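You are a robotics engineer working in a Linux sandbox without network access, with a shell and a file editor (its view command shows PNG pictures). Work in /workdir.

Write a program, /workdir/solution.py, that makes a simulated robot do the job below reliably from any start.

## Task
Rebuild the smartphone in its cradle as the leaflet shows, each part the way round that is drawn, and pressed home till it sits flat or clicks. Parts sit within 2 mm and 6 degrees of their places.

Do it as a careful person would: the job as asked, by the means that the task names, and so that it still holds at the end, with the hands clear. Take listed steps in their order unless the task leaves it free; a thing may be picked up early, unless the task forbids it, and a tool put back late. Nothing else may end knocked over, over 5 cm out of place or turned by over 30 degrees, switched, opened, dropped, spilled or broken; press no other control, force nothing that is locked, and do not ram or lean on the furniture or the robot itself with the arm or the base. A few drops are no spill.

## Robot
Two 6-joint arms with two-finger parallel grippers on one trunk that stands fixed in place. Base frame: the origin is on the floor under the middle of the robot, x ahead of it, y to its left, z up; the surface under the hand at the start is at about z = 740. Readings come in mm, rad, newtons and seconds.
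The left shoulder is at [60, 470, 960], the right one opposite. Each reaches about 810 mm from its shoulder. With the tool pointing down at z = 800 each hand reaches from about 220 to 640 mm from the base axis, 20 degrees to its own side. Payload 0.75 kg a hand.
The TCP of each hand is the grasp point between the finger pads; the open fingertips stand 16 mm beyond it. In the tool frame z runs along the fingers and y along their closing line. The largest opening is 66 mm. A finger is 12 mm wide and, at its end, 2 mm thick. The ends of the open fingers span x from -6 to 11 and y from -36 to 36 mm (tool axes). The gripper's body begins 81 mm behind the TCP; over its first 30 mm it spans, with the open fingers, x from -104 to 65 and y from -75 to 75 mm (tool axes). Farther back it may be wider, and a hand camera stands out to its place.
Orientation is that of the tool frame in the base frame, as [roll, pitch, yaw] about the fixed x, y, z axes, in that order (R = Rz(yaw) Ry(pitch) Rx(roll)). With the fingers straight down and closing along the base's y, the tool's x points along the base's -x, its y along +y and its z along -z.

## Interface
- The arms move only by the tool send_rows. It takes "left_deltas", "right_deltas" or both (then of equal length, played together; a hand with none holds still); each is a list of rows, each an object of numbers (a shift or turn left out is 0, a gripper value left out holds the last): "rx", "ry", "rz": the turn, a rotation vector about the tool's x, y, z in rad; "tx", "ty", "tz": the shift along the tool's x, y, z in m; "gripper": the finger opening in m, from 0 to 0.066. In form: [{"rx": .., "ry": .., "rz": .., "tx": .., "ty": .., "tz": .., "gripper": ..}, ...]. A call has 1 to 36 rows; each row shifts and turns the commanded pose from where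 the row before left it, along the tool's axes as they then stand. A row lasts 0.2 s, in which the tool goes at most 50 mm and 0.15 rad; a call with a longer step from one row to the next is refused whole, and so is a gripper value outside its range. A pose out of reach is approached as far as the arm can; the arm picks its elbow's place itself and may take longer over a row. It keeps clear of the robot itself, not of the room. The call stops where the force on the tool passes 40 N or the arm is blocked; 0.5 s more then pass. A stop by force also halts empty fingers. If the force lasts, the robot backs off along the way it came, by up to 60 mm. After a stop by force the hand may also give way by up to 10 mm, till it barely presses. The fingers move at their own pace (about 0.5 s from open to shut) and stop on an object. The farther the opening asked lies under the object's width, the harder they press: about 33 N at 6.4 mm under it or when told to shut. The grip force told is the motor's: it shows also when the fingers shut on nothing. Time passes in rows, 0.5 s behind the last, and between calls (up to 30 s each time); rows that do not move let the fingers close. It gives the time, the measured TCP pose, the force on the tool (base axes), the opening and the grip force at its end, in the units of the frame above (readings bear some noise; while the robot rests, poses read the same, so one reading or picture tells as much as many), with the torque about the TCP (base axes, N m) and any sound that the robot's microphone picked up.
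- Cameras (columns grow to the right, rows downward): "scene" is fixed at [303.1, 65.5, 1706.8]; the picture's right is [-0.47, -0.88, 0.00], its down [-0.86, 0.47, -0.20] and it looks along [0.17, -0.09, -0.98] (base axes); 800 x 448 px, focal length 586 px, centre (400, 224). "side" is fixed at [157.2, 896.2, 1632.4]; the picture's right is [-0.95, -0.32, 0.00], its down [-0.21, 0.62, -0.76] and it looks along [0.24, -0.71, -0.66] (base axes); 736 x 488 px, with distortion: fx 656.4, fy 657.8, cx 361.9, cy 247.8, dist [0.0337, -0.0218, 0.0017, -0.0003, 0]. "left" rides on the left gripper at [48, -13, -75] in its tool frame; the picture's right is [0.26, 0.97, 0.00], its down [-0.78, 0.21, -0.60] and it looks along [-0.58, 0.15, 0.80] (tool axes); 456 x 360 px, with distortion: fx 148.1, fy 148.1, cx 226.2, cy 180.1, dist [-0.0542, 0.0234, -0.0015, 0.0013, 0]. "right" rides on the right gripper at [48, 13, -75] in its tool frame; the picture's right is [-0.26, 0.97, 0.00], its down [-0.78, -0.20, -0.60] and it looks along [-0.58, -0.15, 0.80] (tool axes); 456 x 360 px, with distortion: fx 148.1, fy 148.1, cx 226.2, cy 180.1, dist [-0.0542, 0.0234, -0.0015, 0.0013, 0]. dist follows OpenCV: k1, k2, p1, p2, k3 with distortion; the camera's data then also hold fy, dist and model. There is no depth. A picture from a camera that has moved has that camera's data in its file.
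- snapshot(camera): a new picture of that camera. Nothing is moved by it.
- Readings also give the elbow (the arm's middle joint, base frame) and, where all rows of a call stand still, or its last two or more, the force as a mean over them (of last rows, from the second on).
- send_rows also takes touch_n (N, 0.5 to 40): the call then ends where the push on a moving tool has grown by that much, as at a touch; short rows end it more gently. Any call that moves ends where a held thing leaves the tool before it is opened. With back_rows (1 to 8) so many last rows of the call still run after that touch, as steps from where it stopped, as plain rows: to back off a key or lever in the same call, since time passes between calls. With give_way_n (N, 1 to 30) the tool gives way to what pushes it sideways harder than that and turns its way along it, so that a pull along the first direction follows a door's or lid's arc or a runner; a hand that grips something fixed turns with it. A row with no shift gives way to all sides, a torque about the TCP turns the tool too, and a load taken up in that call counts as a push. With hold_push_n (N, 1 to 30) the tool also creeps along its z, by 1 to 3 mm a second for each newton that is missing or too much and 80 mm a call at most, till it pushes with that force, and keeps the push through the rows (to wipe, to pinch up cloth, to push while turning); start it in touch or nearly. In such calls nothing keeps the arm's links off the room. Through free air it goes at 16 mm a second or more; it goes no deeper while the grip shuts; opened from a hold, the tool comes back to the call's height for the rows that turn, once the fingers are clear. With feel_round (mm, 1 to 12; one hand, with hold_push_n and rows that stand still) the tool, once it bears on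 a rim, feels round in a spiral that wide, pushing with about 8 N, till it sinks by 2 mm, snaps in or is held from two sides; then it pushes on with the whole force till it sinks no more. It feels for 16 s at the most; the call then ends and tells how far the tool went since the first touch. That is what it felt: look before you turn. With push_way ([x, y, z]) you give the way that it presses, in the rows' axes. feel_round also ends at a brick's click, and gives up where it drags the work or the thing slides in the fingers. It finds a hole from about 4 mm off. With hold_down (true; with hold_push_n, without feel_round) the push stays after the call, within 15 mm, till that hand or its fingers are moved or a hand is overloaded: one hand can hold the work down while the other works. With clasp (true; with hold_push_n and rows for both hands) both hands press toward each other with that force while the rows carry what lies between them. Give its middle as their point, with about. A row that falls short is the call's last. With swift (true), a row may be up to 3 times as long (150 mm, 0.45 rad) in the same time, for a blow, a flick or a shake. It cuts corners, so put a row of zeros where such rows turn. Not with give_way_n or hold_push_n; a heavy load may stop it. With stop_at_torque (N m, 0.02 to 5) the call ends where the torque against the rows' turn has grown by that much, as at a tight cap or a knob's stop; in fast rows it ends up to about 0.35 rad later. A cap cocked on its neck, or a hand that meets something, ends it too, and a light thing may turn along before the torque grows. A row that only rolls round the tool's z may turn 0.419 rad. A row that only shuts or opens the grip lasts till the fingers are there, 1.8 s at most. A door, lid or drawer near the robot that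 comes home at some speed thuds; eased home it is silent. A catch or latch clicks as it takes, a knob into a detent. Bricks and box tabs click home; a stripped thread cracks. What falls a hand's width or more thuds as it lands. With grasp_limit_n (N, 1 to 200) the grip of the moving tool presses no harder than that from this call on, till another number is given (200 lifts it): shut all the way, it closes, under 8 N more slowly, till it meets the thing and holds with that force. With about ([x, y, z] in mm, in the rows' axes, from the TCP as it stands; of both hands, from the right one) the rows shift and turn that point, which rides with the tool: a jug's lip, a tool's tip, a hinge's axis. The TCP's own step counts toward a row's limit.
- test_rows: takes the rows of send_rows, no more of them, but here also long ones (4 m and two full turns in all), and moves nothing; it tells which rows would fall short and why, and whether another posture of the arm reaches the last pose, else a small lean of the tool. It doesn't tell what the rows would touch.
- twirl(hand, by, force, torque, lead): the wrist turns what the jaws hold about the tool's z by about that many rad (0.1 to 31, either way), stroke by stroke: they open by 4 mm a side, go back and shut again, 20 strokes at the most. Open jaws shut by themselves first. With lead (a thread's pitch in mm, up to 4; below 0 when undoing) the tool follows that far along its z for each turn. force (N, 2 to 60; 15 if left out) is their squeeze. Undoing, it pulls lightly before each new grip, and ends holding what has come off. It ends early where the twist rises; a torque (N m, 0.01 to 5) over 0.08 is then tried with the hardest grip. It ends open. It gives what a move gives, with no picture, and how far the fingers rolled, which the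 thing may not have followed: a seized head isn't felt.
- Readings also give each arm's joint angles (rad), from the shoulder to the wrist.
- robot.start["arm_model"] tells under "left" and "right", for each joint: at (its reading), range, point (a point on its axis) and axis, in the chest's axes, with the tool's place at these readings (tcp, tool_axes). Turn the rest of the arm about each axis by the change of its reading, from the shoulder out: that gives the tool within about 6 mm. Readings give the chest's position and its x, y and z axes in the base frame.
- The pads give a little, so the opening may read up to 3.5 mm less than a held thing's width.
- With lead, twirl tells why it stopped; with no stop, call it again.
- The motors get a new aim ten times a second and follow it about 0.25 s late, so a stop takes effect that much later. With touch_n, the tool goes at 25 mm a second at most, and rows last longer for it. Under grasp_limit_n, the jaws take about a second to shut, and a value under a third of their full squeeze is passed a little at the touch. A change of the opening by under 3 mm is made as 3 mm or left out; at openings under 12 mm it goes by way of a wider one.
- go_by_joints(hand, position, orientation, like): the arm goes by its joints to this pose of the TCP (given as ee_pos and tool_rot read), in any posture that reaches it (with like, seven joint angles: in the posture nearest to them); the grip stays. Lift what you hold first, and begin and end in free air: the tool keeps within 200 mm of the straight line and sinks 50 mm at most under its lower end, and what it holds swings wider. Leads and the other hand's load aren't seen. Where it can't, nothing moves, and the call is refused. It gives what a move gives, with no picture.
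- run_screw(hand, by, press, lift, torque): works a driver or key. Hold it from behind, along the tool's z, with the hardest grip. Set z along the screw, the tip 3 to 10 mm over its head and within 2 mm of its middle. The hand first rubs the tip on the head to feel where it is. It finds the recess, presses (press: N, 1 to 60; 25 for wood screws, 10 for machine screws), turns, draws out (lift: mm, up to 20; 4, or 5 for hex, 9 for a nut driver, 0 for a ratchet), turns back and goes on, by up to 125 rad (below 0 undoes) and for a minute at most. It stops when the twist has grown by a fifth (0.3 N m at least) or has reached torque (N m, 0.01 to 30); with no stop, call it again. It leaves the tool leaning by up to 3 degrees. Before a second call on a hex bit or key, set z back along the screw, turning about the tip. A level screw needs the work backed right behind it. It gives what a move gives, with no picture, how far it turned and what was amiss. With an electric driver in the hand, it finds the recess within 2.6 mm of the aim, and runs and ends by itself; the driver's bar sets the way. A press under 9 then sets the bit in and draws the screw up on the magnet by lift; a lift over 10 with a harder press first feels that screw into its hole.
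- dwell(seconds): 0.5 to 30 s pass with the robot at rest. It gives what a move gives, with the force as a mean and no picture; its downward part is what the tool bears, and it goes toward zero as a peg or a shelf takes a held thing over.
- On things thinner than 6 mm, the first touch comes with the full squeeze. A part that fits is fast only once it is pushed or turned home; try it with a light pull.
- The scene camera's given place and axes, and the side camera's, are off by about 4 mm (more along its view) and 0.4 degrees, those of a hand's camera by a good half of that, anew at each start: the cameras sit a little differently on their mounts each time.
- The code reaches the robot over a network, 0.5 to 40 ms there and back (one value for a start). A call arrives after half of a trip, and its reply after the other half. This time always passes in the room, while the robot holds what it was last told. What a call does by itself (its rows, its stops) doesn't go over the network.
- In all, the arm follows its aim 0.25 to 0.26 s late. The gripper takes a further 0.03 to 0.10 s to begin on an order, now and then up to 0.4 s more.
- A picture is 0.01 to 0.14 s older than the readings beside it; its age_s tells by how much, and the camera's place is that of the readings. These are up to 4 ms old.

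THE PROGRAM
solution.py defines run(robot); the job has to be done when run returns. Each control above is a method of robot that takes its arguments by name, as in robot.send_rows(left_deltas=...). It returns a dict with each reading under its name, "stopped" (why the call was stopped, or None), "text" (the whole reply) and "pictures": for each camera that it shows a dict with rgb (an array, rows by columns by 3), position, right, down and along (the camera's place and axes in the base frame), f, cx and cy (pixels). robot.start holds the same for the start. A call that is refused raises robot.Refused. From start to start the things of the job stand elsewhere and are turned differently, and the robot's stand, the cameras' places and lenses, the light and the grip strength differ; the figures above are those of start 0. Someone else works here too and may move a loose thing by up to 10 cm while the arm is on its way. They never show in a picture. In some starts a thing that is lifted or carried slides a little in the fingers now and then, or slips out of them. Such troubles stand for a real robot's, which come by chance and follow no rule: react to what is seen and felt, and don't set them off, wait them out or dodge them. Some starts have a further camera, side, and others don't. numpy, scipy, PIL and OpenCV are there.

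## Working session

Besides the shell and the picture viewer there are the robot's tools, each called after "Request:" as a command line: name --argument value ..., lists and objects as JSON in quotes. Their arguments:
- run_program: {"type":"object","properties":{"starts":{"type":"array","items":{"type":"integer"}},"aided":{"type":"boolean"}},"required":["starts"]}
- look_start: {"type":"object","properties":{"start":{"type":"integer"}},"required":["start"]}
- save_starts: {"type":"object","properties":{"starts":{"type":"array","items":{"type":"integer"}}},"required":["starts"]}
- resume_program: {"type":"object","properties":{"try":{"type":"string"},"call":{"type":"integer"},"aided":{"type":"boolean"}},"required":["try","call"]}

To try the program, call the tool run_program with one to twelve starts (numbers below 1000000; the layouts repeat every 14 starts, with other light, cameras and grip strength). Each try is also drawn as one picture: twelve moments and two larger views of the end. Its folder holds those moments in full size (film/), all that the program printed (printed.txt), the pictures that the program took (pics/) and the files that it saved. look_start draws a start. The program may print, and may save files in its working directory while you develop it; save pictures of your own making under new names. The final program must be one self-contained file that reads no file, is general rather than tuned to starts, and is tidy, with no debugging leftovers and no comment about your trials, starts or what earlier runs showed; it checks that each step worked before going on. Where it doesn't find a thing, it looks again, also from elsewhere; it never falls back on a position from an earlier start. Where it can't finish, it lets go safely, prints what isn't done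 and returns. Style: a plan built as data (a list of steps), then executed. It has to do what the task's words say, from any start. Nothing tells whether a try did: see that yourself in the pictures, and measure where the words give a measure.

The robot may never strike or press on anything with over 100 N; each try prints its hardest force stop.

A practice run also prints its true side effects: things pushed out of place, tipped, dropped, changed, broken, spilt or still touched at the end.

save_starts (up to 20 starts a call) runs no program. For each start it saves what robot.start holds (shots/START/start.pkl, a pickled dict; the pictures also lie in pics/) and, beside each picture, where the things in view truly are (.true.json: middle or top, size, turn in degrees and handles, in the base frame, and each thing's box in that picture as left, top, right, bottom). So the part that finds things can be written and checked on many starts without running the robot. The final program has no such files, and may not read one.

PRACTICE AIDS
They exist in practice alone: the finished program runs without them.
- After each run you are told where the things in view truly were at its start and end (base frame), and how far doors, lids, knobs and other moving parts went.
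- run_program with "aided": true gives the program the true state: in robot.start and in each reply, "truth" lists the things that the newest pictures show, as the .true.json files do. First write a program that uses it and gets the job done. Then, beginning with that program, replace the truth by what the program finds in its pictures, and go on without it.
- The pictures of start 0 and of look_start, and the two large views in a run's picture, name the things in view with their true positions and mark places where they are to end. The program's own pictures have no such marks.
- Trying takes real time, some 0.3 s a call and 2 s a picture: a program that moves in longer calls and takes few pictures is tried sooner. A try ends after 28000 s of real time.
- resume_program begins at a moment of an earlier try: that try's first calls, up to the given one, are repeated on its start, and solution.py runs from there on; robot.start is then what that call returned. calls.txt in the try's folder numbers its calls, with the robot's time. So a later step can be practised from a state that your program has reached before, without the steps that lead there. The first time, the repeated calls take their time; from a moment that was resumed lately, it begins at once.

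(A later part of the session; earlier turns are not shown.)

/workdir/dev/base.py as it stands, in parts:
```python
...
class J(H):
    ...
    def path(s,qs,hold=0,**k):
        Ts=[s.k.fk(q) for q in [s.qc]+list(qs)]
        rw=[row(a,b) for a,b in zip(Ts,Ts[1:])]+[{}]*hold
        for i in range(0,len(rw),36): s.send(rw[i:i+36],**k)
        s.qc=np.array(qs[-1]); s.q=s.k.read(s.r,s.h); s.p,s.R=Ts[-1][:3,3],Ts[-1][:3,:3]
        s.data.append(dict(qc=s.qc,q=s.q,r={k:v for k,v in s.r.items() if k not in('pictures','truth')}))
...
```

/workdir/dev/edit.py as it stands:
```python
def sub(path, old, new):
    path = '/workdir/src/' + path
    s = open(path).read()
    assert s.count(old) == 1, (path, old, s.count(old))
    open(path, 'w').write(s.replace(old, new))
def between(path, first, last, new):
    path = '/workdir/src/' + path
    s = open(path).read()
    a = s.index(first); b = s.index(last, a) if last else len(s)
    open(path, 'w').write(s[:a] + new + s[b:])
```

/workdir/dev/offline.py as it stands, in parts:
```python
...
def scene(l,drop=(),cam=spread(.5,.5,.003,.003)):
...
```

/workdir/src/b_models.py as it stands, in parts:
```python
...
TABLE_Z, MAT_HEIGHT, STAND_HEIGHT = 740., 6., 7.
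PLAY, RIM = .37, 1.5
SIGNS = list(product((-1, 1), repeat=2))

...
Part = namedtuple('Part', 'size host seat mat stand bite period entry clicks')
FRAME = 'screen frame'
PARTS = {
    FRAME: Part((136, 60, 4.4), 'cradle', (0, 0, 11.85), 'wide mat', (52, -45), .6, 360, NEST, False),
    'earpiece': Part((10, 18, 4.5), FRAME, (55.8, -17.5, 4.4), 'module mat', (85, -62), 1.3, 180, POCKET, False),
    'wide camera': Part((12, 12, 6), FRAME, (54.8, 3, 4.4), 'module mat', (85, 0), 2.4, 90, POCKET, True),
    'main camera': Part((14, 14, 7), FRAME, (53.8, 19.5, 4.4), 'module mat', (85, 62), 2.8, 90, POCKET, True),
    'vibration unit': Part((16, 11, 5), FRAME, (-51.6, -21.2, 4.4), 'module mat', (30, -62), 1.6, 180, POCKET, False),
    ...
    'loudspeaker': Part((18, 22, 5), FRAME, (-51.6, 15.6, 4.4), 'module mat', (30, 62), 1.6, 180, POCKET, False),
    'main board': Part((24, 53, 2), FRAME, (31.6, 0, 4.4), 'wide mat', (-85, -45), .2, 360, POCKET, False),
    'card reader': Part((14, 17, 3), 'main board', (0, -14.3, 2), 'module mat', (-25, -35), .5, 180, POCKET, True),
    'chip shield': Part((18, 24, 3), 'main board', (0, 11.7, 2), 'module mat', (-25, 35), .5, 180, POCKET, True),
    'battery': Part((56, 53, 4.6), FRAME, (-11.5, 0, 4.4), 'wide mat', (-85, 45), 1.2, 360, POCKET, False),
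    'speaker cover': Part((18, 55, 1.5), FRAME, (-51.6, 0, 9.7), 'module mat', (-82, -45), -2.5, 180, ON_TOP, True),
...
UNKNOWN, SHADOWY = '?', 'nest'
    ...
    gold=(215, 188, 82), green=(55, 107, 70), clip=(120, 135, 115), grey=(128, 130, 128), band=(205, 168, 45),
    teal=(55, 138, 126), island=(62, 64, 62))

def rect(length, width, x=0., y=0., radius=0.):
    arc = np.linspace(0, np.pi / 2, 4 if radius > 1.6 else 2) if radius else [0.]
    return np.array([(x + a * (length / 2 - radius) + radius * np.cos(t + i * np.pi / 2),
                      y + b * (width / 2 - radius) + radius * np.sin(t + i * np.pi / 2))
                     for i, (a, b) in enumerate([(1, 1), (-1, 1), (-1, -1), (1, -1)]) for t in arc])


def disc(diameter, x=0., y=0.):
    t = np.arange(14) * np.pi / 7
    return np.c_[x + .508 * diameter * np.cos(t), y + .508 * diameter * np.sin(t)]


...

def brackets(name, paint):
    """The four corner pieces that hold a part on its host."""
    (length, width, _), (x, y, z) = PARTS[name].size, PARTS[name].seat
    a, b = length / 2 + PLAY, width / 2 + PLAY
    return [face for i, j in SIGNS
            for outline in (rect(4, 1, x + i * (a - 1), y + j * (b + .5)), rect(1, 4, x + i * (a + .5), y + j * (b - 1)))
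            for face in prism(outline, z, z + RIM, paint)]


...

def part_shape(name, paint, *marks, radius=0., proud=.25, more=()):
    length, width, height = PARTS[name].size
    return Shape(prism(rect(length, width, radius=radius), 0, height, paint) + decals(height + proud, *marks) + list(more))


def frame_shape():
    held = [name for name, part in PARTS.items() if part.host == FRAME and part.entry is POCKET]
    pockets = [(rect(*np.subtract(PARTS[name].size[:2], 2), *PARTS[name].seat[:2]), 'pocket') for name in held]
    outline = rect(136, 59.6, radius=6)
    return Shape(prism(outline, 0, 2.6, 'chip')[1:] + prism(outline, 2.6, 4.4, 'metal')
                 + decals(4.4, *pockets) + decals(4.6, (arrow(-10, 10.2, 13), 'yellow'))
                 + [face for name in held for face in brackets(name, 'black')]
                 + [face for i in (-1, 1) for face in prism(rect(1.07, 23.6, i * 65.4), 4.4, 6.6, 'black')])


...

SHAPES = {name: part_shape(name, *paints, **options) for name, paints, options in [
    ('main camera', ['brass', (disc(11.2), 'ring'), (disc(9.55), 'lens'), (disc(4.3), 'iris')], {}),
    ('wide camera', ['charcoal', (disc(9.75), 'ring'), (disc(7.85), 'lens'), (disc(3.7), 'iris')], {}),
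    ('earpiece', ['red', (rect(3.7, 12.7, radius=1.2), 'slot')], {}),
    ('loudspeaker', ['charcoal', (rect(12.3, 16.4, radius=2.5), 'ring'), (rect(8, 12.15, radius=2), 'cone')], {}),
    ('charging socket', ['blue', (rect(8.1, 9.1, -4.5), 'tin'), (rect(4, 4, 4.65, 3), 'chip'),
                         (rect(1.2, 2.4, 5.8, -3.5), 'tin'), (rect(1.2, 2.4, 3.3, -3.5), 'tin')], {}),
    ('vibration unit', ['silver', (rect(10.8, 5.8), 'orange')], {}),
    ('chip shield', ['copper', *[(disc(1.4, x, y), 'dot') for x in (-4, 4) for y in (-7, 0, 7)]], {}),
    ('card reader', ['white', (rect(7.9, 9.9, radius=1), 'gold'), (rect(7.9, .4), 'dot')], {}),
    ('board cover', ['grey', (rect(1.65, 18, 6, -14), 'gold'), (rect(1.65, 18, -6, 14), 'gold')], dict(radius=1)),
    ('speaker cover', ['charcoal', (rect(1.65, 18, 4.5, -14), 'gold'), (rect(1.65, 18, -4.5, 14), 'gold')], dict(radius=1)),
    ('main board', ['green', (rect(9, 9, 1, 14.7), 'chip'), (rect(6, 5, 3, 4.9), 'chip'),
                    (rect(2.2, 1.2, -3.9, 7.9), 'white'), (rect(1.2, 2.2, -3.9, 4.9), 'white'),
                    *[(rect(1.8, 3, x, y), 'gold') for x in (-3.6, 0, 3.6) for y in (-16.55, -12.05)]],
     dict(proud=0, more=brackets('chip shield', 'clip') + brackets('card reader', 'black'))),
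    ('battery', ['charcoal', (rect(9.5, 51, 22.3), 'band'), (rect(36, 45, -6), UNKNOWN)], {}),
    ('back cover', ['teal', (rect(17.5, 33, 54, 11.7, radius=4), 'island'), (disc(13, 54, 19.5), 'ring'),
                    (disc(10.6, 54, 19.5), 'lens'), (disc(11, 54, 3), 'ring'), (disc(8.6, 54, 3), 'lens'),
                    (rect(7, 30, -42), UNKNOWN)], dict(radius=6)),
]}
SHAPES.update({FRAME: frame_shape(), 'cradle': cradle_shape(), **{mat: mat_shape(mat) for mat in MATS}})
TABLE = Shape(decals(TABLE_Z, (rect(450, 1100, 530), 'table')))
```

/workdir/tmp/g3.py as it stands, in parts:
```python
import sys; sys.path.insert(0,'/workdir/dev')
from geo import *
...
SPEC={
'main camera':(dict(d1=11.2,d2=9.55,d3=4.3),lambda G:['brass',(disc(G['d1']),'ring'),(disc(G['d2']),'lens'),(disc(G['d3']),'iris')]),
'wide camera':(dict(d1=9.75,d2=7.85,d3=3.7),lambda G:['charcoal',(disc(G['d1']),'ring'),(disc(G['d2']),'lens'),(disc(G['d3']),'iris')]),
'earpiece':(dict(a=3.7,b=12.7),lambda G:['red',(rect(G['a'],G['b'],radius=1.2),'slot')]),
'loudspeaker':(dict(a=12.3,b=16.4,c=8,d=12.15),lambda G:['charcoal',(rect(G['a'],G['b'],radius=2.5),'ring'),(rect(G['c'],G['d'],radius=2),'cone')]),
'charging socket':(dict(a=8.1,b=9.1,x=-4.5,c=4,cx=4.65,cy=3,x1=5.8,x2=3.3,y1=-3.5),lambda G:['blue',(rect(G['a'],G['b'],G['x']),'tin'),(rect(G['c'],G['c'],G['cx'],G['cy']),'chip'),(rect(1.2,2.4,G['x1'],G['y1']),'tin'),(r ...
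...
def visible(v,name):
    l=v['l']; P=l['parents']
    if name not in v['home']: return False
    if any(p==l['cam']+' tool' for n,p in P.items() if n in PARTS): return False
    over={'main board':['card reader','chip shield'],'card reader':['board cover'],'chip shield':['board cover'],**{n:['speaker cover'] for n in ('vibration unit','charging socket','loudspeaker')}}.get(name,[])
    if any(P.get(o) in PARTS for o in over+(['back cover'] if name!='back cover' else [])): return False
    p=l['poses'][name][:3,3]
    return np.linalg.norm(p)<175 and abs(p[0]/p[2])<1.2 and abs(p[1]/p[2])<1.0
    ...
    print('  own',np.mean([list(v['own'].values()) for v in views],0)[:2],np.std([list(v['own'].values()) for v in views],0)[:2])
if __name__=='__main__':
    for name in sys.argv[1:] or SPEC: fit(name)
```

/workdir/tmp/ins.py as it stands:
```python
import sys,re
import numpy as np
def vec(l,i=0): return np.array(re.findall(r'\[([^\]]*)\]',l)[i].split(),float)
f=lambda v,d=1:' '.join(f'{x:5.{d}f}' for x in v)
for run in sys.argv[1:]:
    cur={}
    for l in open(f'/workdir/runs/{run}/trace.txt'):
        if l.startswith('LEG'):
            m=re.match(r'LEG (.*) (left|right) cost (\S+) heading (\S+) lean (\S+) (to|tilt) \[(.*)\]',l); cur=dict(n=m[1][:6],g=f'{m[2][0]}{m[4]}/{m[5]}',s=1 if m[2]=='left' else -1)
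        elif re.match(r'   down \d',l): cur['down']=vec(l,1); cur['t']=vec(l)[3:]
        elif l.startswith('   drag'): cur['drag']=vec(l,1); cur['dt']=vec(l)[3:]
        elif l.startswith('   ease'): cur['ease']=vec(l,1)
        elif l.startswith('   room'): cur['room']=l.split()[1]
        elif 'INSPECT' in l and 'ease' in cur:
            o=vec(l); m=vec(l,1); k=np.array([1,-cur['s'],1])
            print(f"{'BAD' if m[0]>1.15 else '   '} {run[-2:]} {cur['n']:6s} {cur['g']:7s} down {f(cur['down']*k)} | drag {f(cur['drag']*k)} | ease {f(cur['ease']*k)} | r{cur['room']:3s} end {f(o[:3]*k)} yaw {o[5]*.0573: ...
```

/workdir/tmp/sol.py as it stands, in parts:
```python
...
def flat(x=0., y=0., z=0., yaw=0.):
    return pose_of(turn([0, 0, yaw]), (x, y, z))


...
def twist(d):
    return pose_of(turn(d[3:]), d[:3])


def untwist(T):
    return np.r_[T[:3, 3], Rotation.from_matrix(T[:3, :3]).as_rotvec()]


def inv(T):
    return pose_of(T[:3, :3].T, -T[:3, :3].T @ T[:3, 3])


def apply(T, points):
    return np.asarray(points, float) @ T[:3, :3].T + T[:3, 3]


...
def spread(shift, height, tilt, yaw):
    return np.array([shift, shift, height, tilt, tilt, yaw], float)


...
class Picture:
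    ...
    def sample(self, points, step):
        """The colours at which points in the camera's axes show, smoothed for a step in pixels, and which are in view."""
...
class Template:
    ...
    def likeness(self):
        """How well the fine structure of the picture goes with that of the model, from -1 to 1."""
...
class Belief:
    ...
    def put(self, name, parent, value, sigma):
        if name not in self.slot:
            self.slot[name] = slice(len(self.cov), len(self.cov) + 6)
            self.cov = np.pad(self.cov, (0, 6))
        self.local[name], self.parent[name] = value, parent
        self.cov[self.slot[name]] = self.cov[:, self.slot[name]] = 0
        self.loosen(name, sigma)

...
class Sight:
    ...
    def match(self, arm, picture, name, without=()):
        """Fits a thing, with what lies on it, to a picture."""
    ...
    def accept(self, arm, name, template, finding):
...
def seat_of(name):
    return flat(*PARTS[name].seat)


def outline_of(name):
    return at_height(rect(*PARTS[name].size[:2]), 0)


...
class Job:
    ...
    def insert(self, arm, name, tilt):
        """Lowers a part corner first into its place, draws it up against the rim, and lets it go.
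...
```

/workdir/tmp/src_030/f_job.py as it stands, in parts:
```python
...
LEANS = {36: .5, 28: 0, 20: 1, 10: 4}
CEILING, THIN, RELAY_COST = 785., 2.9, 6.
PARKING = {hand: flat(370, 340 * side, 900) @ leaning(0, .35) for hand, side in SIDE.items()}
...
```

View /workdir/tmp/v.png

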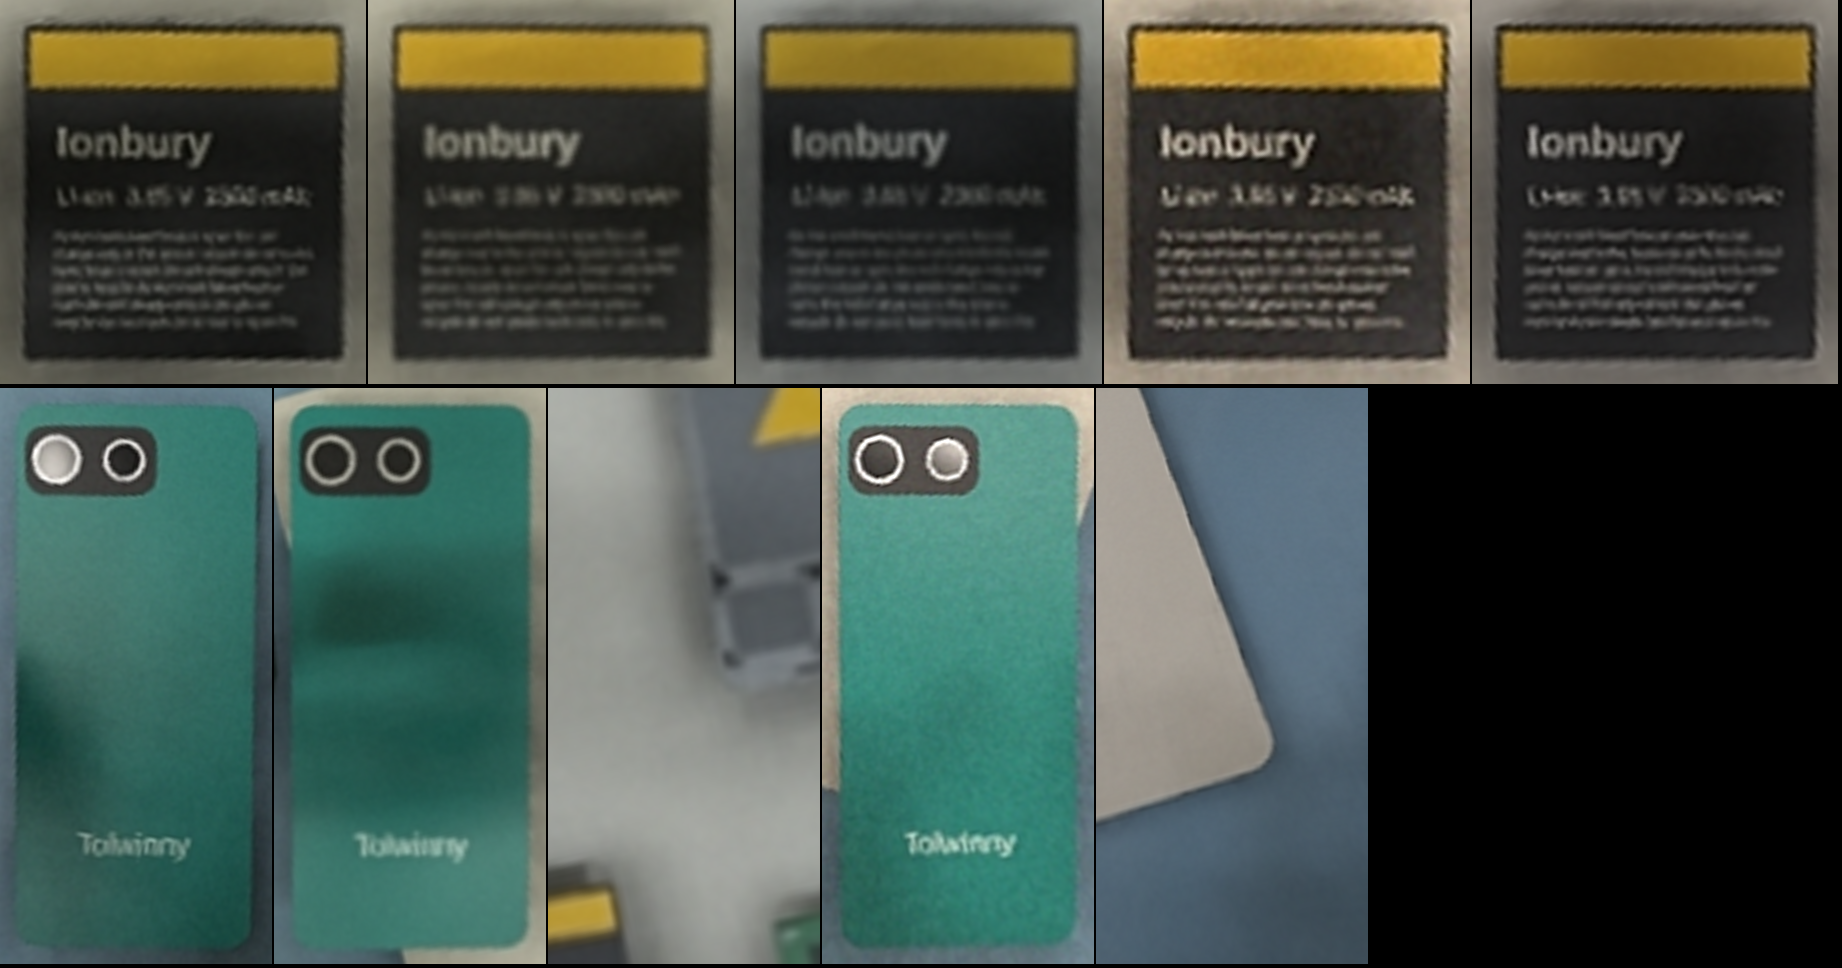

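```bash
cd /workdir && python3 - <<'E'
import sys; sys.path.insert(0,'dev')
from edit import *
f='b_models.py'
sub(f,"Part((24, 53, 2), FRAME","Part((24, 53, 2.1), FRAME")
sub(f,"Part((14, 17, 3), 'main board', (0, -14.3, 2)","Part((14, 17, 2.5), 'main board', (0, -14.2, 2.1)")
sub(f,"Part((18, 24, 3), 'main board', (0, 11.7, 2)","Part((18, 24, 2.5), 'main board', (0, 11.5, 2.1)")
sub(f,"Part((56, 53, 4.6)","Part((56, 53, 4.5)")
sub(f,"def brackets(name, paint):","def brackets(name, paint, height):")
sub(f,"z, z + RIM, paint","z, z + height, paint")
sub(f,"PLAY, RIM = .37, 1.5\n","PLAY = .37\n")
sub(f,"brackets(name, 'black')]","brackets(name, 'black', 1.5)]")
sub(f,"proud=.25","proud=.35")
sub(f,"teal=(55, 138, 126),","print=(115, 115, 112), teal=(55, 138, 126),")
between(f,"SHAPES = {name: part_shape","SHAPES.update",'''SHAPES = {name: part_shape(name, *paints, **options) for name, paints, options in [
    ('main camera', ['brass', (disc(11.2), 'ring'), (disc(9.3), 'lens'), (disc(4.2), 'iris')], dict(proud=.45)),
    ('wide camera', ['charcoal', (disc(9.8), 'ring'), (disc(7.8), 'lens'), (disc(3.7), 'iris')], {}),
    ('earpiece', ['red', (rect(3.7, 12.7, radius=1.2), 'slot')], {}),
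    ('loudspeaker', ['charcoal', (rect(12.3, 16.4, radius=2.5), 'ring'), (rect(8, 12, radius=2), 'cone')], {}),
    ('charging socket', ['blue', (rect(8.2, 9.2, -4.5), 'tin'), (rect(3.8, 3.8, 4.65, 3), 'chip'),
                         (rect(1.2, 2.4, 5.6, -3.5), 'tin'), (rect(1.2, 2.4, 3.1, -3.5), 'tin')], {}),
    ('vibration unit', ['silver', (rect(10.7, 5.7), 'orange')], {}),
    ('chip shield', ['copper', *[(disc(1.5, x, y), 'dot') for x in (-4, 4) for y in (-7, 0, 7)]], {}),
    ('card reader', ['white', (rect(8, 10, radius=1), 'gold'), (rect(8, .4), 'dot')], {}),
    ('board cover', ['grey', (rect(1.65, 18, 6, -14), 'gold'), (rect(1.65, 18, -6, 14), 'gold')], dict(radius=1)),
    ('speaker cover', ['charcoal', (rect(1.65, 18, 4.5, -14), 'gold'), (rect(1.65, 18, -4.5, 14), 'gold')], dict(radius=1)),
    ('main board', ['green', (rect(8.8, 8.8, 1, 14.9), 'chip'), (rect(5.8, 4.8, 3, 4.9), 'chip'),
                    (rect(2.2, 1.2, -3.9, 7.9), 'white'), (rect(1.2, 2.2, -3.9, 4.9), 'white'),
                    *[(rect(1.8, 3, x, y), 'gold') for x in (-3.5, 0, 3.5) for y in (-16.1, -11.6)]],
     dict(proud=0, more=brackets('chip shield', 'clip', .9) + brackets('card reader', 'black', .9))),
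    ('battery', ['charcoal', (rect(9.45, 51.4, 22.2), 'band'), (rect(7, 27, 8.2, 8), UNKNOWN), (rect(2.6, 42.5, -.7, -.3), 'print'),
                 *[(rect(1.5, 21.7 + end, -7.3 - 2.9 * i, (21.7 - end) / 2), 'print') for i, end in enumerate((16, 22, 21, 15, 15, 19))]],
     dict(proud=.1)),
    ('back cover', ['teal', (rect(16.8, 32.3, 53.9, 11.5, radius=4), 'island'), (disc(12.2, 54, 19.6), 'ring'),
                    (disc(9.6, 54, 19.6), 'lens'), (disc(10.4, 54, 3), 'ring'), (disc(8.3, 54, 3), 'lens'),
                    (rect(7, 30, -42.5), UNKNOWN)], dict(radius=6, proud=.5)),
]}
''')
E
cat > tmp/g4.py <<'E'
import sys; sys.path.insert(0,'/workdir/dev')
from g3 import *
def triples(name):
    W=[v for v in V if visible(v,name) and v['l']['opening']>60 and 146<inv(v['l']['poses']['cradle'])[2,3]<162]
    out=[];k=0
    while k<len(W)-2:
        if W[k+2]['run']==W[k]['run'] and W[k+2]['i']==W[k]['i']+2 and len({w['l']['cam'] for w in W[k:k+3]})==1: out.append(W[k:k+3]); k+=3
        else: k+=1
    return out
def inspect(tr,name):
    P=np.diag(spread(1.5,1,.06,.06 if max(PARTS[name].size)<100 else .02)**2); X=seat_of(name); likes=[]
    for v in tr:
        s,arm,pic=scene(v['l'],cam=spread(.05,.1,.001,.001)); b=s.belief
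        for n in PARTS:
            if n in v['home'] and b.parent[n]==PARTS[n].host:
                o=untwist(inv(seat_of(n))@b.local[n]); b.put(n,PARTS[n].host,seat_of(n)@flat(*o[:2],0,o[5]) if n!=FRAME else b.local[n],spread(.02,.001,1e-5,.0005))
        b.put(name,PARTS[name].host,X,np.zeros(6)); sl=b.slot[name]; b.cov[sl,sl]=P
        t,f=s.match(arm,pic,name); s.accept(arm,name,t,f); X,P=b.local[name],b.cov[sl,sl]; likes.append(t.likeness())
    o=untwist(inv(seat_of(name))@X); m=apply(twist(o),outline_of(name))-outline_of(name)
    return np.r_[o*(1,1,1,1e3,1e3,1e3),np.hypot(*m[:,:2].T).max(),m[:,2].max(),min(likes)],np.sqrt(np.diag(P))*(1,1,1,1e3,1e3,1e3)
def job(a): return inspect(*a)
if __name__=='__main__':
  for name in sys.argv[1:] or SPEC:
    T=triples(name); random.seed(0); T=random.sample(T,min(16,len(T)))
    if not T: continue
    with mp.Pool(2) as p: res=p.map(job,[(t,name) for t in T])
    r=np.array([x[0] for x in res])
    print(f'{name[:10]:10s} n{len(T):2d} mean',r.mean(0)[:3],r.mean(0)[3:5].round(),'sd',r.std(0)[:3],r.std(0)[3:6].round(),'max aside/above',r.max(0)[6:8],'like %.2f'%r[:,8].min(),'post',res[0][1][2:5].round(1))
E
time python3 tmp/g4.py
```

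```text
main camer n 8 mean [ 0.05  0.02 -0.39] [-11.   1.] sd [0.08 0.14 0.11] [9. 6. 7.] max aside/above [ 0.48 -0.08] like 0.88 post [ 0.5 22.4 19.2]
wide camer n 7 mean [-0.03 -0.13 -0.03] [-9. 22.] sd [0.09 0.09 0.07] [11. 12. 11.] max aside/above [0.44 0.34] like 0.87 post [ 0.5 26.1 20.6]
earpiece   n10 mean [-0.13 -0.08 -0.09] [-2. 35.] sd [0.16 0.13 0.13] [ 9. 19.  8.] max aside/above [0.59 0.55] like 0.89 post [ 0.5 21.3 16.4]
loudspeake n16 mean [ 0.09 -0.09 -0.3 ] [  5. -27.] sd [0.22 0.11 0.33] [10. 25.  8.] max aside/above [0.83 0.47] like 0.00 post [ 0.4 20.9 15.4]
charging s n16 mean [ 0.14 -0.07 -0.31] [ 11. -49.] sd [0.18 0.11 0.24] [19. 40. 21.] max aside/above [0.97 0.75] like 0.00 post [ 0.6 38.4 26.5]
vibration  n16 mean [ 0.21 -0.15 -0.33] [  5. -40.] sd [0.15 0.19 0.15] [12. 28. 16.] max aside/above [0.76 0.59] like 0.00 post [ 0.5 24.2 17.7]
chip shiel n 5 mean [-0.33 -0.13  0.51] [  2. -37.] sd [0.1  0.1  0.12] [10. 18. 13.] max aside/above [0.83 1.18] like 0.84 post [ 0.4 12.4 12.4]
card reade n 5 mean [-0.07  0.08  0.3 ] [-5. 11.] sd [0.18 0.11 0.11] [11.  6. 17.] max aside/above [0.64 0.55] like 0.97 post [ 0.4 11.9 10.5]
board cove n 4 mean [0.19 0.11 0.12] [ 3. -4.] sd [0.07 0.03 0.21] [ 4.  6. 23.] max aside/above [1.08 0.74] like 0.78 post [0.3 5.1 5. ]
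speaker co n 4 mean [ 0.17 -0.07 -0.32] [-2. 17.] sd [0.09 0.12 0.09] [ 3. 10. 16.] max aside/above [0.85 0.11] like 0.65 post [ 0.6 16.1 29.3]
main board n 2 mean [ 0.52 -0.06 -0.27] [6. 1.] sd [0.01 0.15 0.08] [3. 2. 3.] max aside/above [0.7  0.07] like 0.91 post [0.3 5.1 5.7]
battery    n11 mean [ 0.08  0.02 -0.26] [-2. -0.] sd [0.16 0.14 0.23] [4. 4. 2.] max aside/above [0.55 0.33] like 0.79 post [0.3 5.8 6.4]
real	0m7.408s
user	0m11.952s
sys	0m0.998s
```

```bash
cd /workdir && python3 - <<'E'
import sys; sys.path.insert(0,'dev')
from edit import *
f='b_models.py'
sub(f,"Part((24, 53, 2.1), FRAME","Part((24, 53, 2), FRAME")
sub(f,"Part((14, 17, 2.5), 'main board', (0, -14.2, 2.1)","Part((14, 17, 2.9), 'main board', (0, -14.2, 2)")
sub(f,"Part((18, 24, 2.5), 'main board', (0, 11.5, 2.1)","Part((18, 24, 2.9), 'main board', (0, 11.5, 2)")
sub(f,"'clip', .9) + brackets('card reader', 'black', .9)","'clip', 1.2) + brackets('card reader', 'black', 1.2)")
sub('f_job.py',"785., 2.9, 6.","785., 2.5, 6.")
E
python3 tmp/sum.py 029_start14 030_start16 030_start18 030_start23 030_start31; python3 tmp/ins.py 029_start14 030_start16 030_start18 030_start23 030_start31
```

```text
== 029_start14
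screen fr: l0/28t0 (0.4,1.3) @38
earpiece: r0/28> r0/28> l0/36t8 (0.5,-0.0) @95
wide came: r0/28> l0/36t0 (0.9,1.0) P6+ (0.6,-0.0) @157
main came: r0/28> l0/28t0 (3.1,0.5)[y-36 t11] l0/36t0 (0.6,0.7) P11+ (0.4,-0.3) @248
  ? ear (0.3,-0.3) r0/28t0 vib (0.4,-0.1) @283
charging : r90/28t0 (0.7,1.9) P11+ (0.3,0.8) @329
loudspeak: r90/36t0 (0.5,0.5) @363
  ? vib (0.3,0.1) lou (0.4,0.3) l0/36t0 mai (1.2,1.4)[y-1 t2] l0/36t0 mai (1.8,1.6)[y-2 t3] l0/36t0 mai (0.5,-0.3) @457
card read: r0/28> l0/36t0 (1.1,1.8) P6+ (0.6,0.6) @523
chip shie: r0/28> l0/28t0 (0.9,1.8) P11+ (0.3,0.9) @590
  ? mai (0.4,-0.1) l0/28t0 bat (0.2,0.9) @630
  ? vib (0.4,0.1) lou (0.7,0.5) r180/28> l0/36t0 boa (0.5,0.7) P16+ boa (1.0,-0.1) @706
speaker c: r0/36t4 (0.4,2.0) P16+ (0.8,0.9) @757
  ? ear (0.6,-0.4) bat (0.3,0.5) r0/28> l0/28t0 bac (1.5,0.4) P16+ bac (1.2,-0.6) P27- bac (1.0,-1.0) @854
 FINISHED END calls 855 pictures 189 cpu 99
== 030_start16
screen fr: l0/28> r0/28t0 (0.5,1.3) @62
main came: r0/36t0 (0.6,0.5) P11+ (0.4,-0.7) @104
wide came: r0/28t0 (0.3,0.8) P11+ (0.4,-0.2) @144
earpiece: r0/28t0 (0.4,-0.8) @175
  ? ear (0.4,-0.7) r0/28t0 lou (0.5,0.4) @210
charging : r0/28t0 (0.7,1.9) P11+ (0.6,0.9) @259
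vibration: r0/28t0 (0.7,0.2) @290
  ? vib (0.7,0.0) lou (0.4,0.5) r0/28t0 mai (1.2,1.4)[y2 t4] r0/28t0 mai (0.2,0.1) @357
chip shie: r0/28t0 (4.8,1.1)[y-2 t4] r0/36t0 (1.3,1.8) P16+ (0.7,1.0) @432
card read: r0/28t0 (3.6,1.7)[y0 t6] r0/28t0 (0.3,0.3) P27- (0.3,0.3) @506
  ? mai (0.5,0.1) l0/28> r0/28t0 bat (0.7,0.8) @559
  ? vib (0.7,0.4) lou (0.6,0.5) r0/28t0 boa (0.7,1.2) P16+ boa (0.5,-0.1) @605
speaker c: r0/28t0 (0.6,2.2) P16+ (0.7,0.6) @646
  ? ear (0.7,-0.5) bat (0.4,0.7) l0/28> r0/28t0 bac (1.8,0.9) r0/28t0 bac (1.4,0.9) P16+ bac (1.4,0.4) P27- bac (1.5,-0.2) r0/28t0 bac (6.8,3.5) r0/28t0 bac (6.5,3.9) r0/28t0 bac (6.2,4.0) r0/28t0 bac (7.3,4.5)[y0 t4] r0/28t0 bac (6.5,3.8) r0/28t0 bac (4.8,3.5) r0/28t0 bac (5.8,3.9) r0/28t0 bac (7.5,4.3) r0/28t0 bac (5.4,3.8) END calls 1015 pictures 244 cpu 104
== 030_start18
screen fr: l0/36t4 (0.4,1.3) @39
wide came: r0/36t12 SHIFT r0/36t14 (0.8,0.9) P11+ (0.5,0.1) @103
main came: r0/28> l0/36t10 (0.4,0.8) P11+ (0.2,-0.4) @165
earpiece: r0/36t8 (0.5,-0.4) @199
  ? ear (0.4,-0.4) r0/28t0 cha (0.6,1.6) P16+ cha (0.5,0.5) @248
loudspeak: r0/28t0 (4.8,2.5)[y-2 t6] l0/28t0 (0.2,0.5) @309
vibration: r0/28t0 (0.5,0.3) @348
  ? vib (0.7,0.1) lou (0.4,0.4) l0/36t10 mai (2.7,1.6)[y2 t5] END calls 385 pictures 89 cpu 43
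== 030_start23
screen fr: l0/28t0 (0.5,1.2) @35
earpiece: r0/28> l0/28t0 found l0/28t0 (0.8,-0.1) @90
wide came: r0/28> l0/28t0 (0.8,0.8) P11+ (0.8,-0.1) @146
main came: r0/36> l0/28t0 (0.6,0.6) P16+ (0.5,-0.1) @206
  ? ear (0.3,-0.4) r90/36t0 vib (0.7,0.1) @243
charging : r90/36t8 SHIFT l0/28t0 (0.6,1.7) P11+ (0.5,0.5) @317
loudspeak: r0/28> l0/28t0 (0.2,0.3) @369
  ? vib (0.0,0.0)s0 found lou (0.2,0.4) l-90/36t0 END calls 407 pictures 102 cpu 48
== 030_start31
screen fr: l0/28t0 (0.5,1.4) @35
earpiece: r0/28> r0/28> l0/36t4 (0.3,-0.2) @83
wide came: r0/28> l0/36t0 (0.3,0.8) P11+ (0.8,0.1) @141
main came: r0/28> l0/28t0 (0.9,0.7) P11+ (0.3,-0.2) @199
  ? ear (0.5,-0.1) r0/28t0 vib (3.8,2.5)[y-3 t9] l0/28t0 vib (0.2,-0.1) @265
charging : r90/28t0 (0.8,1.9) P16+ (0.5,0.6) @315
loudspeak: r90/36t0 (3.6,2.3)[y0 t5] l-90/28t0 (4.3,2.3)[y-1 t5] l0/28t0 (0.1,0.1) @406
  ? vib (0.2,0.3) lou (0.1,0.2) l0/36t0 mai (0.5,-0.5) @440
card read: r0/28> l0/36t0 found l-90/36t0 SHIFT l0/36t0 (0.7,2.1) P6+ (0.5,0.8) @525
chip shie: r0/28> l0/28t0 (0.2,2.3)[y0 t3] P11+ (0.8,0.8) @581
  ? mai (0.7,-0.4) l0/28t0 bat (0.2,1.0) @616
  ? vib (0.6,0.2) lou (0.5,0.3) r0/28> l0/36t0 boa (1.2,1.0) P16+ boa (1.2,-0.1) @677
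speaker c: r0/36t2 (0.2,2.2) P16+ (1.0,1.1) P27- (1.1,1.4) l0/28t0 (1.6,2.4)[y0 t2] P27- (1.1,1.3) P27- (1.1,1.5) l0/28t0 (1.4,1.7) P27- (1.2,1.4) P27- (1.2,1.4) l0/28t0 <stopped  (): the held thing left t> DROP@863 found l0/28t0 <stopped  (): the held thing left t> DROP@883 found l0/28t0 (1.3,1.5)[y0 t2] P27- (1.7,1.8) l0/28t0 (1.2,1.0)[y0 t2] END calls 958 pictures 232 cpu 106
    14 earpie l0/36   down   2.0   2.2  -0.8 | drag  -0.6  -1.0  -0.8 | ease  -0.3  -0.7  -1.2 | r10  end   0.1  -0.4  -0.3 yaw -0
    14 wide c l0/36   down   1.9   2.1  -0.0 | drag  -0.3  -0.9   0.5 | ease   0.0  -0.1  -0.3 | r10  end   0.8   0.3   0.8 yaw 0
BAD 14 main c l0/28   down   1.3   1.0  -1.1 | drag  -0.6  -0.7  -1.1 | ease  -0.1   0.3  -0.8 | r7   end   2.0  -2.2   0.4 yaw -1
    14 main c l0/36   down   1.5   2.0  -0.9 | drag  -1.9  -0.3  -0.6 | ease  -1.8  -0.2  -0.5 | r10  end   0.1   0.1   0.6 yaw -2
    14 vibrat r0/28   down   1.7   1.5  -0.3 | drag  -0.5  -0.2  -0.9 | ease  -0.3  -0.1  -0.6 | r10  end   0.3  -0.2  -0.2 yaw -0
    14 chargi r90/28  down   1.3   1.9  -0.2 | drag  -0.3  -0.3  -0.2 | ease   0.3   0.1  -0.3 | r10  end  -0.5  -0.2   1.6 yaw -1
    14 loudsp r90/36  down   2.1   1.7  -0.5 | drag  -0.3   0.2  -1.5 | ease  -0.1   0.4  -1.6 | r10  end  -0.4  -0.1   0.2 yaw 0
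BAD 14 main b l0/36   down   2.4   1.5  -0.4 | drag  -0.4  -1.4  -1.4 | ease  -0.1   0.5  -1.4 | r10  end  -0.1   0.9   0.5 yaw -1
BAD 14 main b l0/36   down   1.1   2.1  -0.4 | drag  -1.3  -0.9  -1.1 | ease  -1.4  -0.7  -1.3 | r10  end  -0.7  -0.0   0.3 yaw -2
    14 main b l0/36   down   1.8   2.4  -0.0 | drag  -0.8  -0.8  -0.8 | ease  -0.8  -0.6  -0.3 | r10  end   0.5  -0.2  -0.6 yaw 0
    14 card r l0/36   down   1.2   0.8  -0.7 | drag  -0.4  -0.7  -1.2 | ease  -0.5   0.2  -1.5 | r10  end  -0.4  -0.5   1.5 yaw 2
    14 chip s l0/28   down   2.4   2.5   0.2 | drag  -1.0   0.3   0.3 | ease  -0.4   0.8   0.3 | r10  end   0.1   0.6   1.5 yaw 1
    14 batter l0/28   down   1.9   1.2   1.4 | drag  -1.0  -1.0   1.6 | ease  -0.9  -0.4   1.0 | r10  end  -0.2  -0.0   0.4 yaw 0
BAD 14 back c l0/28   down   0.4  -1.3   1.8 | drag   1.7   1.6   4.9 | ease   1.1   1.4   4.3 | r10  end   1.4   0.1  -0.8 yaw -0
    16 main c r0/36   down   2.5   1.9  -0.6 | drag  -0.5  -0.7  -0.5 | ease  -0.3   0.3   0.7 | r10  end   0.3   0.5   0.2 yaw -1
    16 wide c r0/28   down   1.7   2.3  -1.2 | drag  -0.0  -0.5  -1.3 | ease   0.3  -0.3  -0.9 | r7   end  -0.0  -0.2   0.7 yaw -0
    16 earpie r0/28   down   1.4   1.3  -0.3 | drag  -0.4  -0.8  -2.2 | ease  -0.1  -0.8  -3.0 | r10  end   0.3   0.1  -0.9 yaw -1
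    16 loudsp r0/28   down   1.2   1.8   0.2 | drag  -0.6  -0.4   0.3 | ease  -0.4  -0.2   0.3 | r10  end  -0.3  -0.1   0.3 yaw -1
    16 chargi r0/28   down   2.4   2.3   0.3 | drag  -1.2  -0.3   0.5 | ease  -0.6   0.1   1.5 | r10  end  -0.4   0.4   1.6 yaw -1
    16 vibrat r0/28   down   2.3   2.1  -0.5 | drag  -0.7  -0.5  -1.4 | ease  -0.6  -0.5  -1.1 | r7   end  -0.2  -0.6   0.1 yaw 1
BAD 16 main b r0/28   down   2.1   0.8  -0.0 | drag  -1.6  -0.1  -0.9 | ease  -1.4   0.1  -0.8 | r10  end  -0.5   0.2   0.3 yaw 1
    16 main b r0/28   down   1.5   1.4  -1.1 | drag  -2.1  -0.5  -2.7 | ease  -2.1  -0.3  -2.9 | r10  end   0.1   0.1  -0.6 yaw -0
BAD 16 chip s r0/28   down   2.1   1.7   1.2 | drag  -2.0  -3.7   1.1 | ease  -1.8  -3.7   0.9 | r10  end  -2.3  -3.7   0.8 yaw -2
BAD 16 chip s r0/36   down   2.1   1.5   0.3 | drag  -0.6  -1.4   0.6 | ease   0.0  -1.2   0.3 | r10  end  -0.0  -0.9   1.0 yaw 2
BAD 16 card r r0/28   down   1.5   1.8  -0.9 | drag  -2.3  -2.3  -1.2 | ease  -1.9  -2.6  -0.7 | r10  end  -1.7  -3.0   0.9 yaw 1
    16 card r r0/28   down   1.8   0.8   0.5 | drag  -1.0  -1.4   0.6 | ease  -0.6  -1.1   1.3 | r10  end  -0.1   0.0   0.3 yaw 1
    16 batter r0/28   down   2.0   2.2   0.8 | drag  -1.2  -1.0  -0.4 | ease  -1.1  -0.9  -0.3 | r10  end  -0.6  -0.2   0.6 yaw -0
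BAD 16 back c r0/28   down  -0.2  -1.5   2.8 | drag   0.9   0.8   5.5 | ease   1.1   0.5   5.5 | r10  end   1.7   0.1  -0.3 yaw 0
BAD 16 back c r0/28   down   0.1  -1.8   2.6 | drag   1.1   0.9   5.1 | ease   1.6   0.5   5.3 | r10  end   1.3  -0.1  -0.4 yaw 0
BAD 16 back c r0/28   down   0.3  -2.2   2.2 | drag  -1.9   6.6   6.0 | ease  -2.6   6.6   6.0 | r10  end  -3.0   6.2   2.4 yaw -0
BAD 16 back c r0/28   down   0.1  -1.8   2.2 | drag  -1.4   6.9   6.8 | ease  -1.5   7.2   6.8 | r10  end  -1.4   6.2   2.6 yaw -0
BAD 16 back c r0/28   down   0.4  -1.9   3.1 | drag  -1.8   6.1   8.3 | ease  -1.6   6.0   8.3 | r10  end  -2.0   5.7   2.7 yaw 0
BAD 16 back c r0/28   down   0.0  -1.2   2.6 | drag  -0.3   7.0   6.9 | ease  -0.2   7.2   6.9 | r10  end   1.5   6.1   0.7 yaw 1
BAD 16 back c r0/28   down  -0.4  -1.8   2.7 | drag  -1.2   6.4   6.1 | ease  -1.5   6.5   6.2 | r10  end  -1.8   6.0   2.5 yaw 0
BAD 16 back c r0/28   down   0.1  -1.4   2.3 | drag  -1.2   4.9   5.1 | ease  -1.3   5.1   5.0 | r10  end  -1.6   4.5   2.4 yaw -0
BAD 16 back c r0/28   down  -0.1  -1.8   3.1 | drag  -1.5   6.3   7.1 | ease  -1.8   6.3   7.0 | r10  end  -1.8   5.5   2.6 yaw 0
BAD 16 back c r0/28   down   0.0  -2.4   3.2 | drag  -2.3   6.8   5.7 | ease  -3.1   7.1   5.5 | r10  end  -3.5   6.6   2.9 yaw 0
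BAD 16 back c r0/28   down  -0.2  -2.4   3.0 | drag  -2.2   5.9   4.8 | ease  -2.7   6.2   4.7 | r10  end  -3.3   4.0   2.6 yaw 0
    18 wide c r0/36   down   0.9   2.2  -1.1 | drag  -0.5   0.6  -0.7 | ease   0.1   0.8   1.5 | r10  end   0.2  -0.6   0.8 yaw -1
    18 main c l0/36   down   1.6   2.0  -1.7 | drag   0.0   0.5  -2.0 | ease   0.3   0.7  -1.6 | r10  end   0.3  -0.0   0.7 yaw -1
    18 earpie r0/36   down   2.1   0.8  -1.2 | drag  -0.3  -0.2  -2.2 | ease   0.1   0.2  -2.5 | r3.5 end   0.1  -0.1  -0.6 yaw -2
    18 chargi r0/28   down   1.3   1.5  -1.1 | drag  -0.5  -0.2  -1.0 | ease  -0.1   0.2  -0.7 | r10  end   0.0   0.0   1.4 yaw -3
BAD 18 loudsp r0/28   down   1.1   2.1  -0.4 | drag  -0.7   0.2  -0.6 | ease  -0.6   0.4  -0.6 | r5   end  -0.5   4.2   1.4 yaw -2
    18 loudsp l0/28   down   2.2   1.8   0.3 | drag  -0.9  -0.8  -0.7 | ease  -0.9  -0.8  -0.5 | r10  end  -0.0  -0.1   0.3 yaw 0
    18 vibrat r0/28   down   2.2   2.4  -1.0 | drag  -0.6  -0.6  -1.9 | ease  -0.5  -0.6  -1.7 | r7   end   0.0  -0.3   0.1 yaw 1
BAD 18 main b l0/36   down   2.3   1.4   0.8 | drag  -2.3  -1.2   1.3 | ease  -2.4  -1.0   1.2 | r7   end  -1.8  -0.9   0.3 yaw 1
    23 earpie l0/28   down   1.5   1.7  -0.5 | drag  -1.0  -1.1  -1.2 | ease  -0.9  -1.1  -0.9 | r10  end   0.6  -0.1  -0.5 yaw -1
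    23 wide c l0/28   down   1.5   1.3  -2.0 | drag  -0.2  -0.2  -1.7 | ease   0.2  -0.3  -0.6 | r10  end   0.5  -0.4   0.7 yaw -1
    23 main c l0/28   down   1.5   1.1  -1.7 | drag  -0.4  -0.3  -1.5 | ease  -0.2   0.1  -1.2 | r10  end   0.3   0.3   0.5 yaw -1
    23 vibrat r90/36  down   1.0   1.7  -0.8 | drag  -0.9  -0.4  -1.1 | ease  -0.5   0.2  -1.4 | r10  end  -0.0  -0.5  -0.0 yaw 1
    23 chargi l0/28   down   2.2   1.2   0.2 | drag  -0.9  -0.6   0.2 | ease  -0.3  -0.3   0.7 | r10  end   0.1   0.3   1.6 yaw 1
    23 loudsp l0/28   down   1.2   1.7   0.4 | drag  -0.8  -1.0  -0.6 | ease  -0.7  -0.8  -0.3 | r10  end   0.1  -0.0   0.1 yaw 0
    31 earpie l0/36   down   1.7   1.9  -0.8 | drag  -1.3  -1.0  -1.1 | ease  -0.9  -0.6  -1.3 | r10  end   0.1  -0.2  -0.4 yaw -0
    31 wide c l0/36   down   1.9   1.1  -0.3 | drag   0.5  -0.6   0.1 | ease   0.8  -0.2   0.6 | r10  end   0.3   0.2   0.7 yaw -0
    31 main c l0/28   down   1.2   0.8  -1.4 | drag  -0.8  -0.2  -1.3 | ease  -0.6   0.0  -1.2 | r7   end   0.4  -0.2   0.5 yaw -2
BAD 31 vibrat r0/28   down   2.3   1.5  -0.5 | drag  -2.4  -1.3   0.5 | ease  -2.9  -1.4   0.7 | r10  end  -2.5  -2.2   1.4 yaw -3
    31 vibrat l0/28   down   1.1   1.0  -0.8 | drag  -0.5  -0.3  -0.8 | ease  -0.1   0.0   0.7 | r10  end   0.1   0.1  -0.1 yaw 1
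    31 chargi r90/28  down   1.1   0.6  -0.3 | drag  -0.5  -1.1  -0.2 | ease  -0.1  -0.8  -0.1 | r10  end  -0.6   0.0   1.6 yaw 1
BAD 31 loudsp r90/36  down   2.7   2.1  -0.0 | drag  -2.4  -1.6   0.5 | ease  -2.2  -1.6   0.6 | r10  end  -2.7  -2.3   1.3 yaw 0
BAD 31 loudsp l-90/28 down   2.1   2.3   0.7 | drag  -3.0  -3.0   1.2 | ease  -2.6  -3.0   1.2 | r10  end  -2.6  -2.7   1.2 yaw -2
    31 loudsp l0/28   down   1.5   2.2   0.7 | drag  -0.7  -1.4   0.8 | ease  -0.1  -1.2   1.2 | r10  end  -0.1  -0.1   0.1 yaw 0
    31 main b l0/36   down   2.0   1.6  -0.5 | drag  -0.5  -0.1  -1.0 | ease  -0.3  -0.0  -0.5 | r10  end   0.4   0.1  -0.7 yaw -0
    31 card r l0/36   down   1.5   1.6  -0.1 | drag  -0.2  -0.8   0.0 | ease   0.1  -0.6   0.1 | r10  end   0.0  -0.6   1.8 yaw 1
    31 chip s l0/28   down   1.2   1.7   0.2 | drag  -1.6  -0.4   0.9 | ease  -1.6  -0.2   1.1 | r10  end   0.1   0.1   1.9 yaw -0
    31 batter l0/28   down   2.4   2.2   0.6 | drag  -0.8  -0.7   0.5 | ease  -0.5  -0.6   0.5 | r10  end  -0.1   0.0   0.5 yaw -0
```

```bash
cd /workdir && grep -n "LEG\|FOUND\|SHIFT\|^CK\|NEWS" runs/030_start23/trace.txt | sed -n '3,12p;36,70p' | cut -c1-170; ls runs/030_start23 | head -50 | tr '\n' ' '; ls runs/030_start23/film
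```

```text
46:LEG screen frame left cost 0.0 heading 0 lean 28 tilt [0. 0.]
61:CK 20 held screen frame t=42 truth [531.0, 227.0, 783.0] yaw -88.0 tilt 0 [780.0, 787.0]
91:CK 35 placed screen frame t=61 truth [540.0, 95.0, 761.0] yaw -90.0 tilt 0 [758.0, 765.0]
92:CK 35 done screen frame t=61 truth [540.0, 95.0, 761.0] yaw -90.0 tilt 0 [758.0, 765.0]
93:LEG earpiece right cost 6.2 heading 0 lean 28 to [400.  40.   0.]
112:CK 49 held earpiece t=83 truth [579.0, -151.0, 784.0] yaw -87.0 tilt 2 [782.0, 787.0]
121:LEG earpiece left cost 0.0 heading 0 lean 28 tilt [0. 0.]
151:FOUND earpiece [420.14  25.15 739.94   0.3    0.89  -1.33]
152:LEG earpiece left cost 0.0 heading 0 lean 28 tilt [0. 0.]
169:CK 73 held earpiece t=120 truth [419.0, 21.0, 769.0] yaw -91.0 tilt 0 [767.0, 771.0]
529:LEG charging socket left cost 0.0 heading 0 lean 28 tilt [0. 0.]
546:CK 284 held charging socket t=451 truth [401.0, 20.0, 768.0] yaw -88.0 tilt 0 [765.0, 771.0]
586:CK 303 placed charging socket t=475 truth [489.0, 89.0, 766.0] yaw -88.0 tilt 0 [763.0, 769.0]
592:NEWS 484.6 ['heard: snap']
611:CK 317 done charging socket t=494 truth [489.0, 89.0, 765.0] yaw -88.0 tilt 0 [762.0, 767.0]
612:LEG loudspeaker right cost 6.2 heading 0 lean 28 to [400.  40.   0.]
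631:CK 330 held loudspeaker t=515 truth [518.0, -31.0, 783.0] yaw -87.0 tilt 0 [780.0, 786.0]
640:LEG loudspeaker left cost 0.0 heading 0 lean 28 tilt [0. 0.]
659:CK 350 held loudspeaker t=546 truth [400.0, 39.0, 770.0] yaw -90.0 tilt 1 [767.0, 773.0]
698:CK 369 placed loudspeaker t=570 truth [489.0, 110.0, 765.0] yaw -90.0 tilt 0 [762.0, 767.0]
699:CK 369 done loudspeaker t=570 truth [489.0, 110.0, 765.0] yaw -90.0 tilt 0 [762.0, 767.0]
758:FOUND vibration unit [614.01  70.16 745.94  -0.47   0.14  25.  ]
760:LEG vibration unit left cost 30.6 heading -90 lean 36 tilt [0. 0.]
calls.txt ck_10.pkl ck_100.pkl ck_116.pkl ck_133.pkl ck_146.pkl ck_156.pkl ck_173.pkl ck_192.pkl ck_20.pkl ck_206.pkl ck_224.pkl ck_243.pkl ck_261.pkl ck_284.pkl ck_303.pkl ck_317.pkl ck_330.pkl ck_35.pkl ck_350.pkl ck_369.pkl ck_49.pkl ck_73.pkl ck_90.pkl film film.png fits0.png fits1.png fits2.png log.pkl pics printed.txt solution.py trace.txt 00_0s.png
01_25s.png
02_61s.png
03_86s.png
04_113s.png
05_160s.png
06_202s.png
07_279s.png
08_350s.png
09_434s.png
10_599s.png
11_643s.png
```

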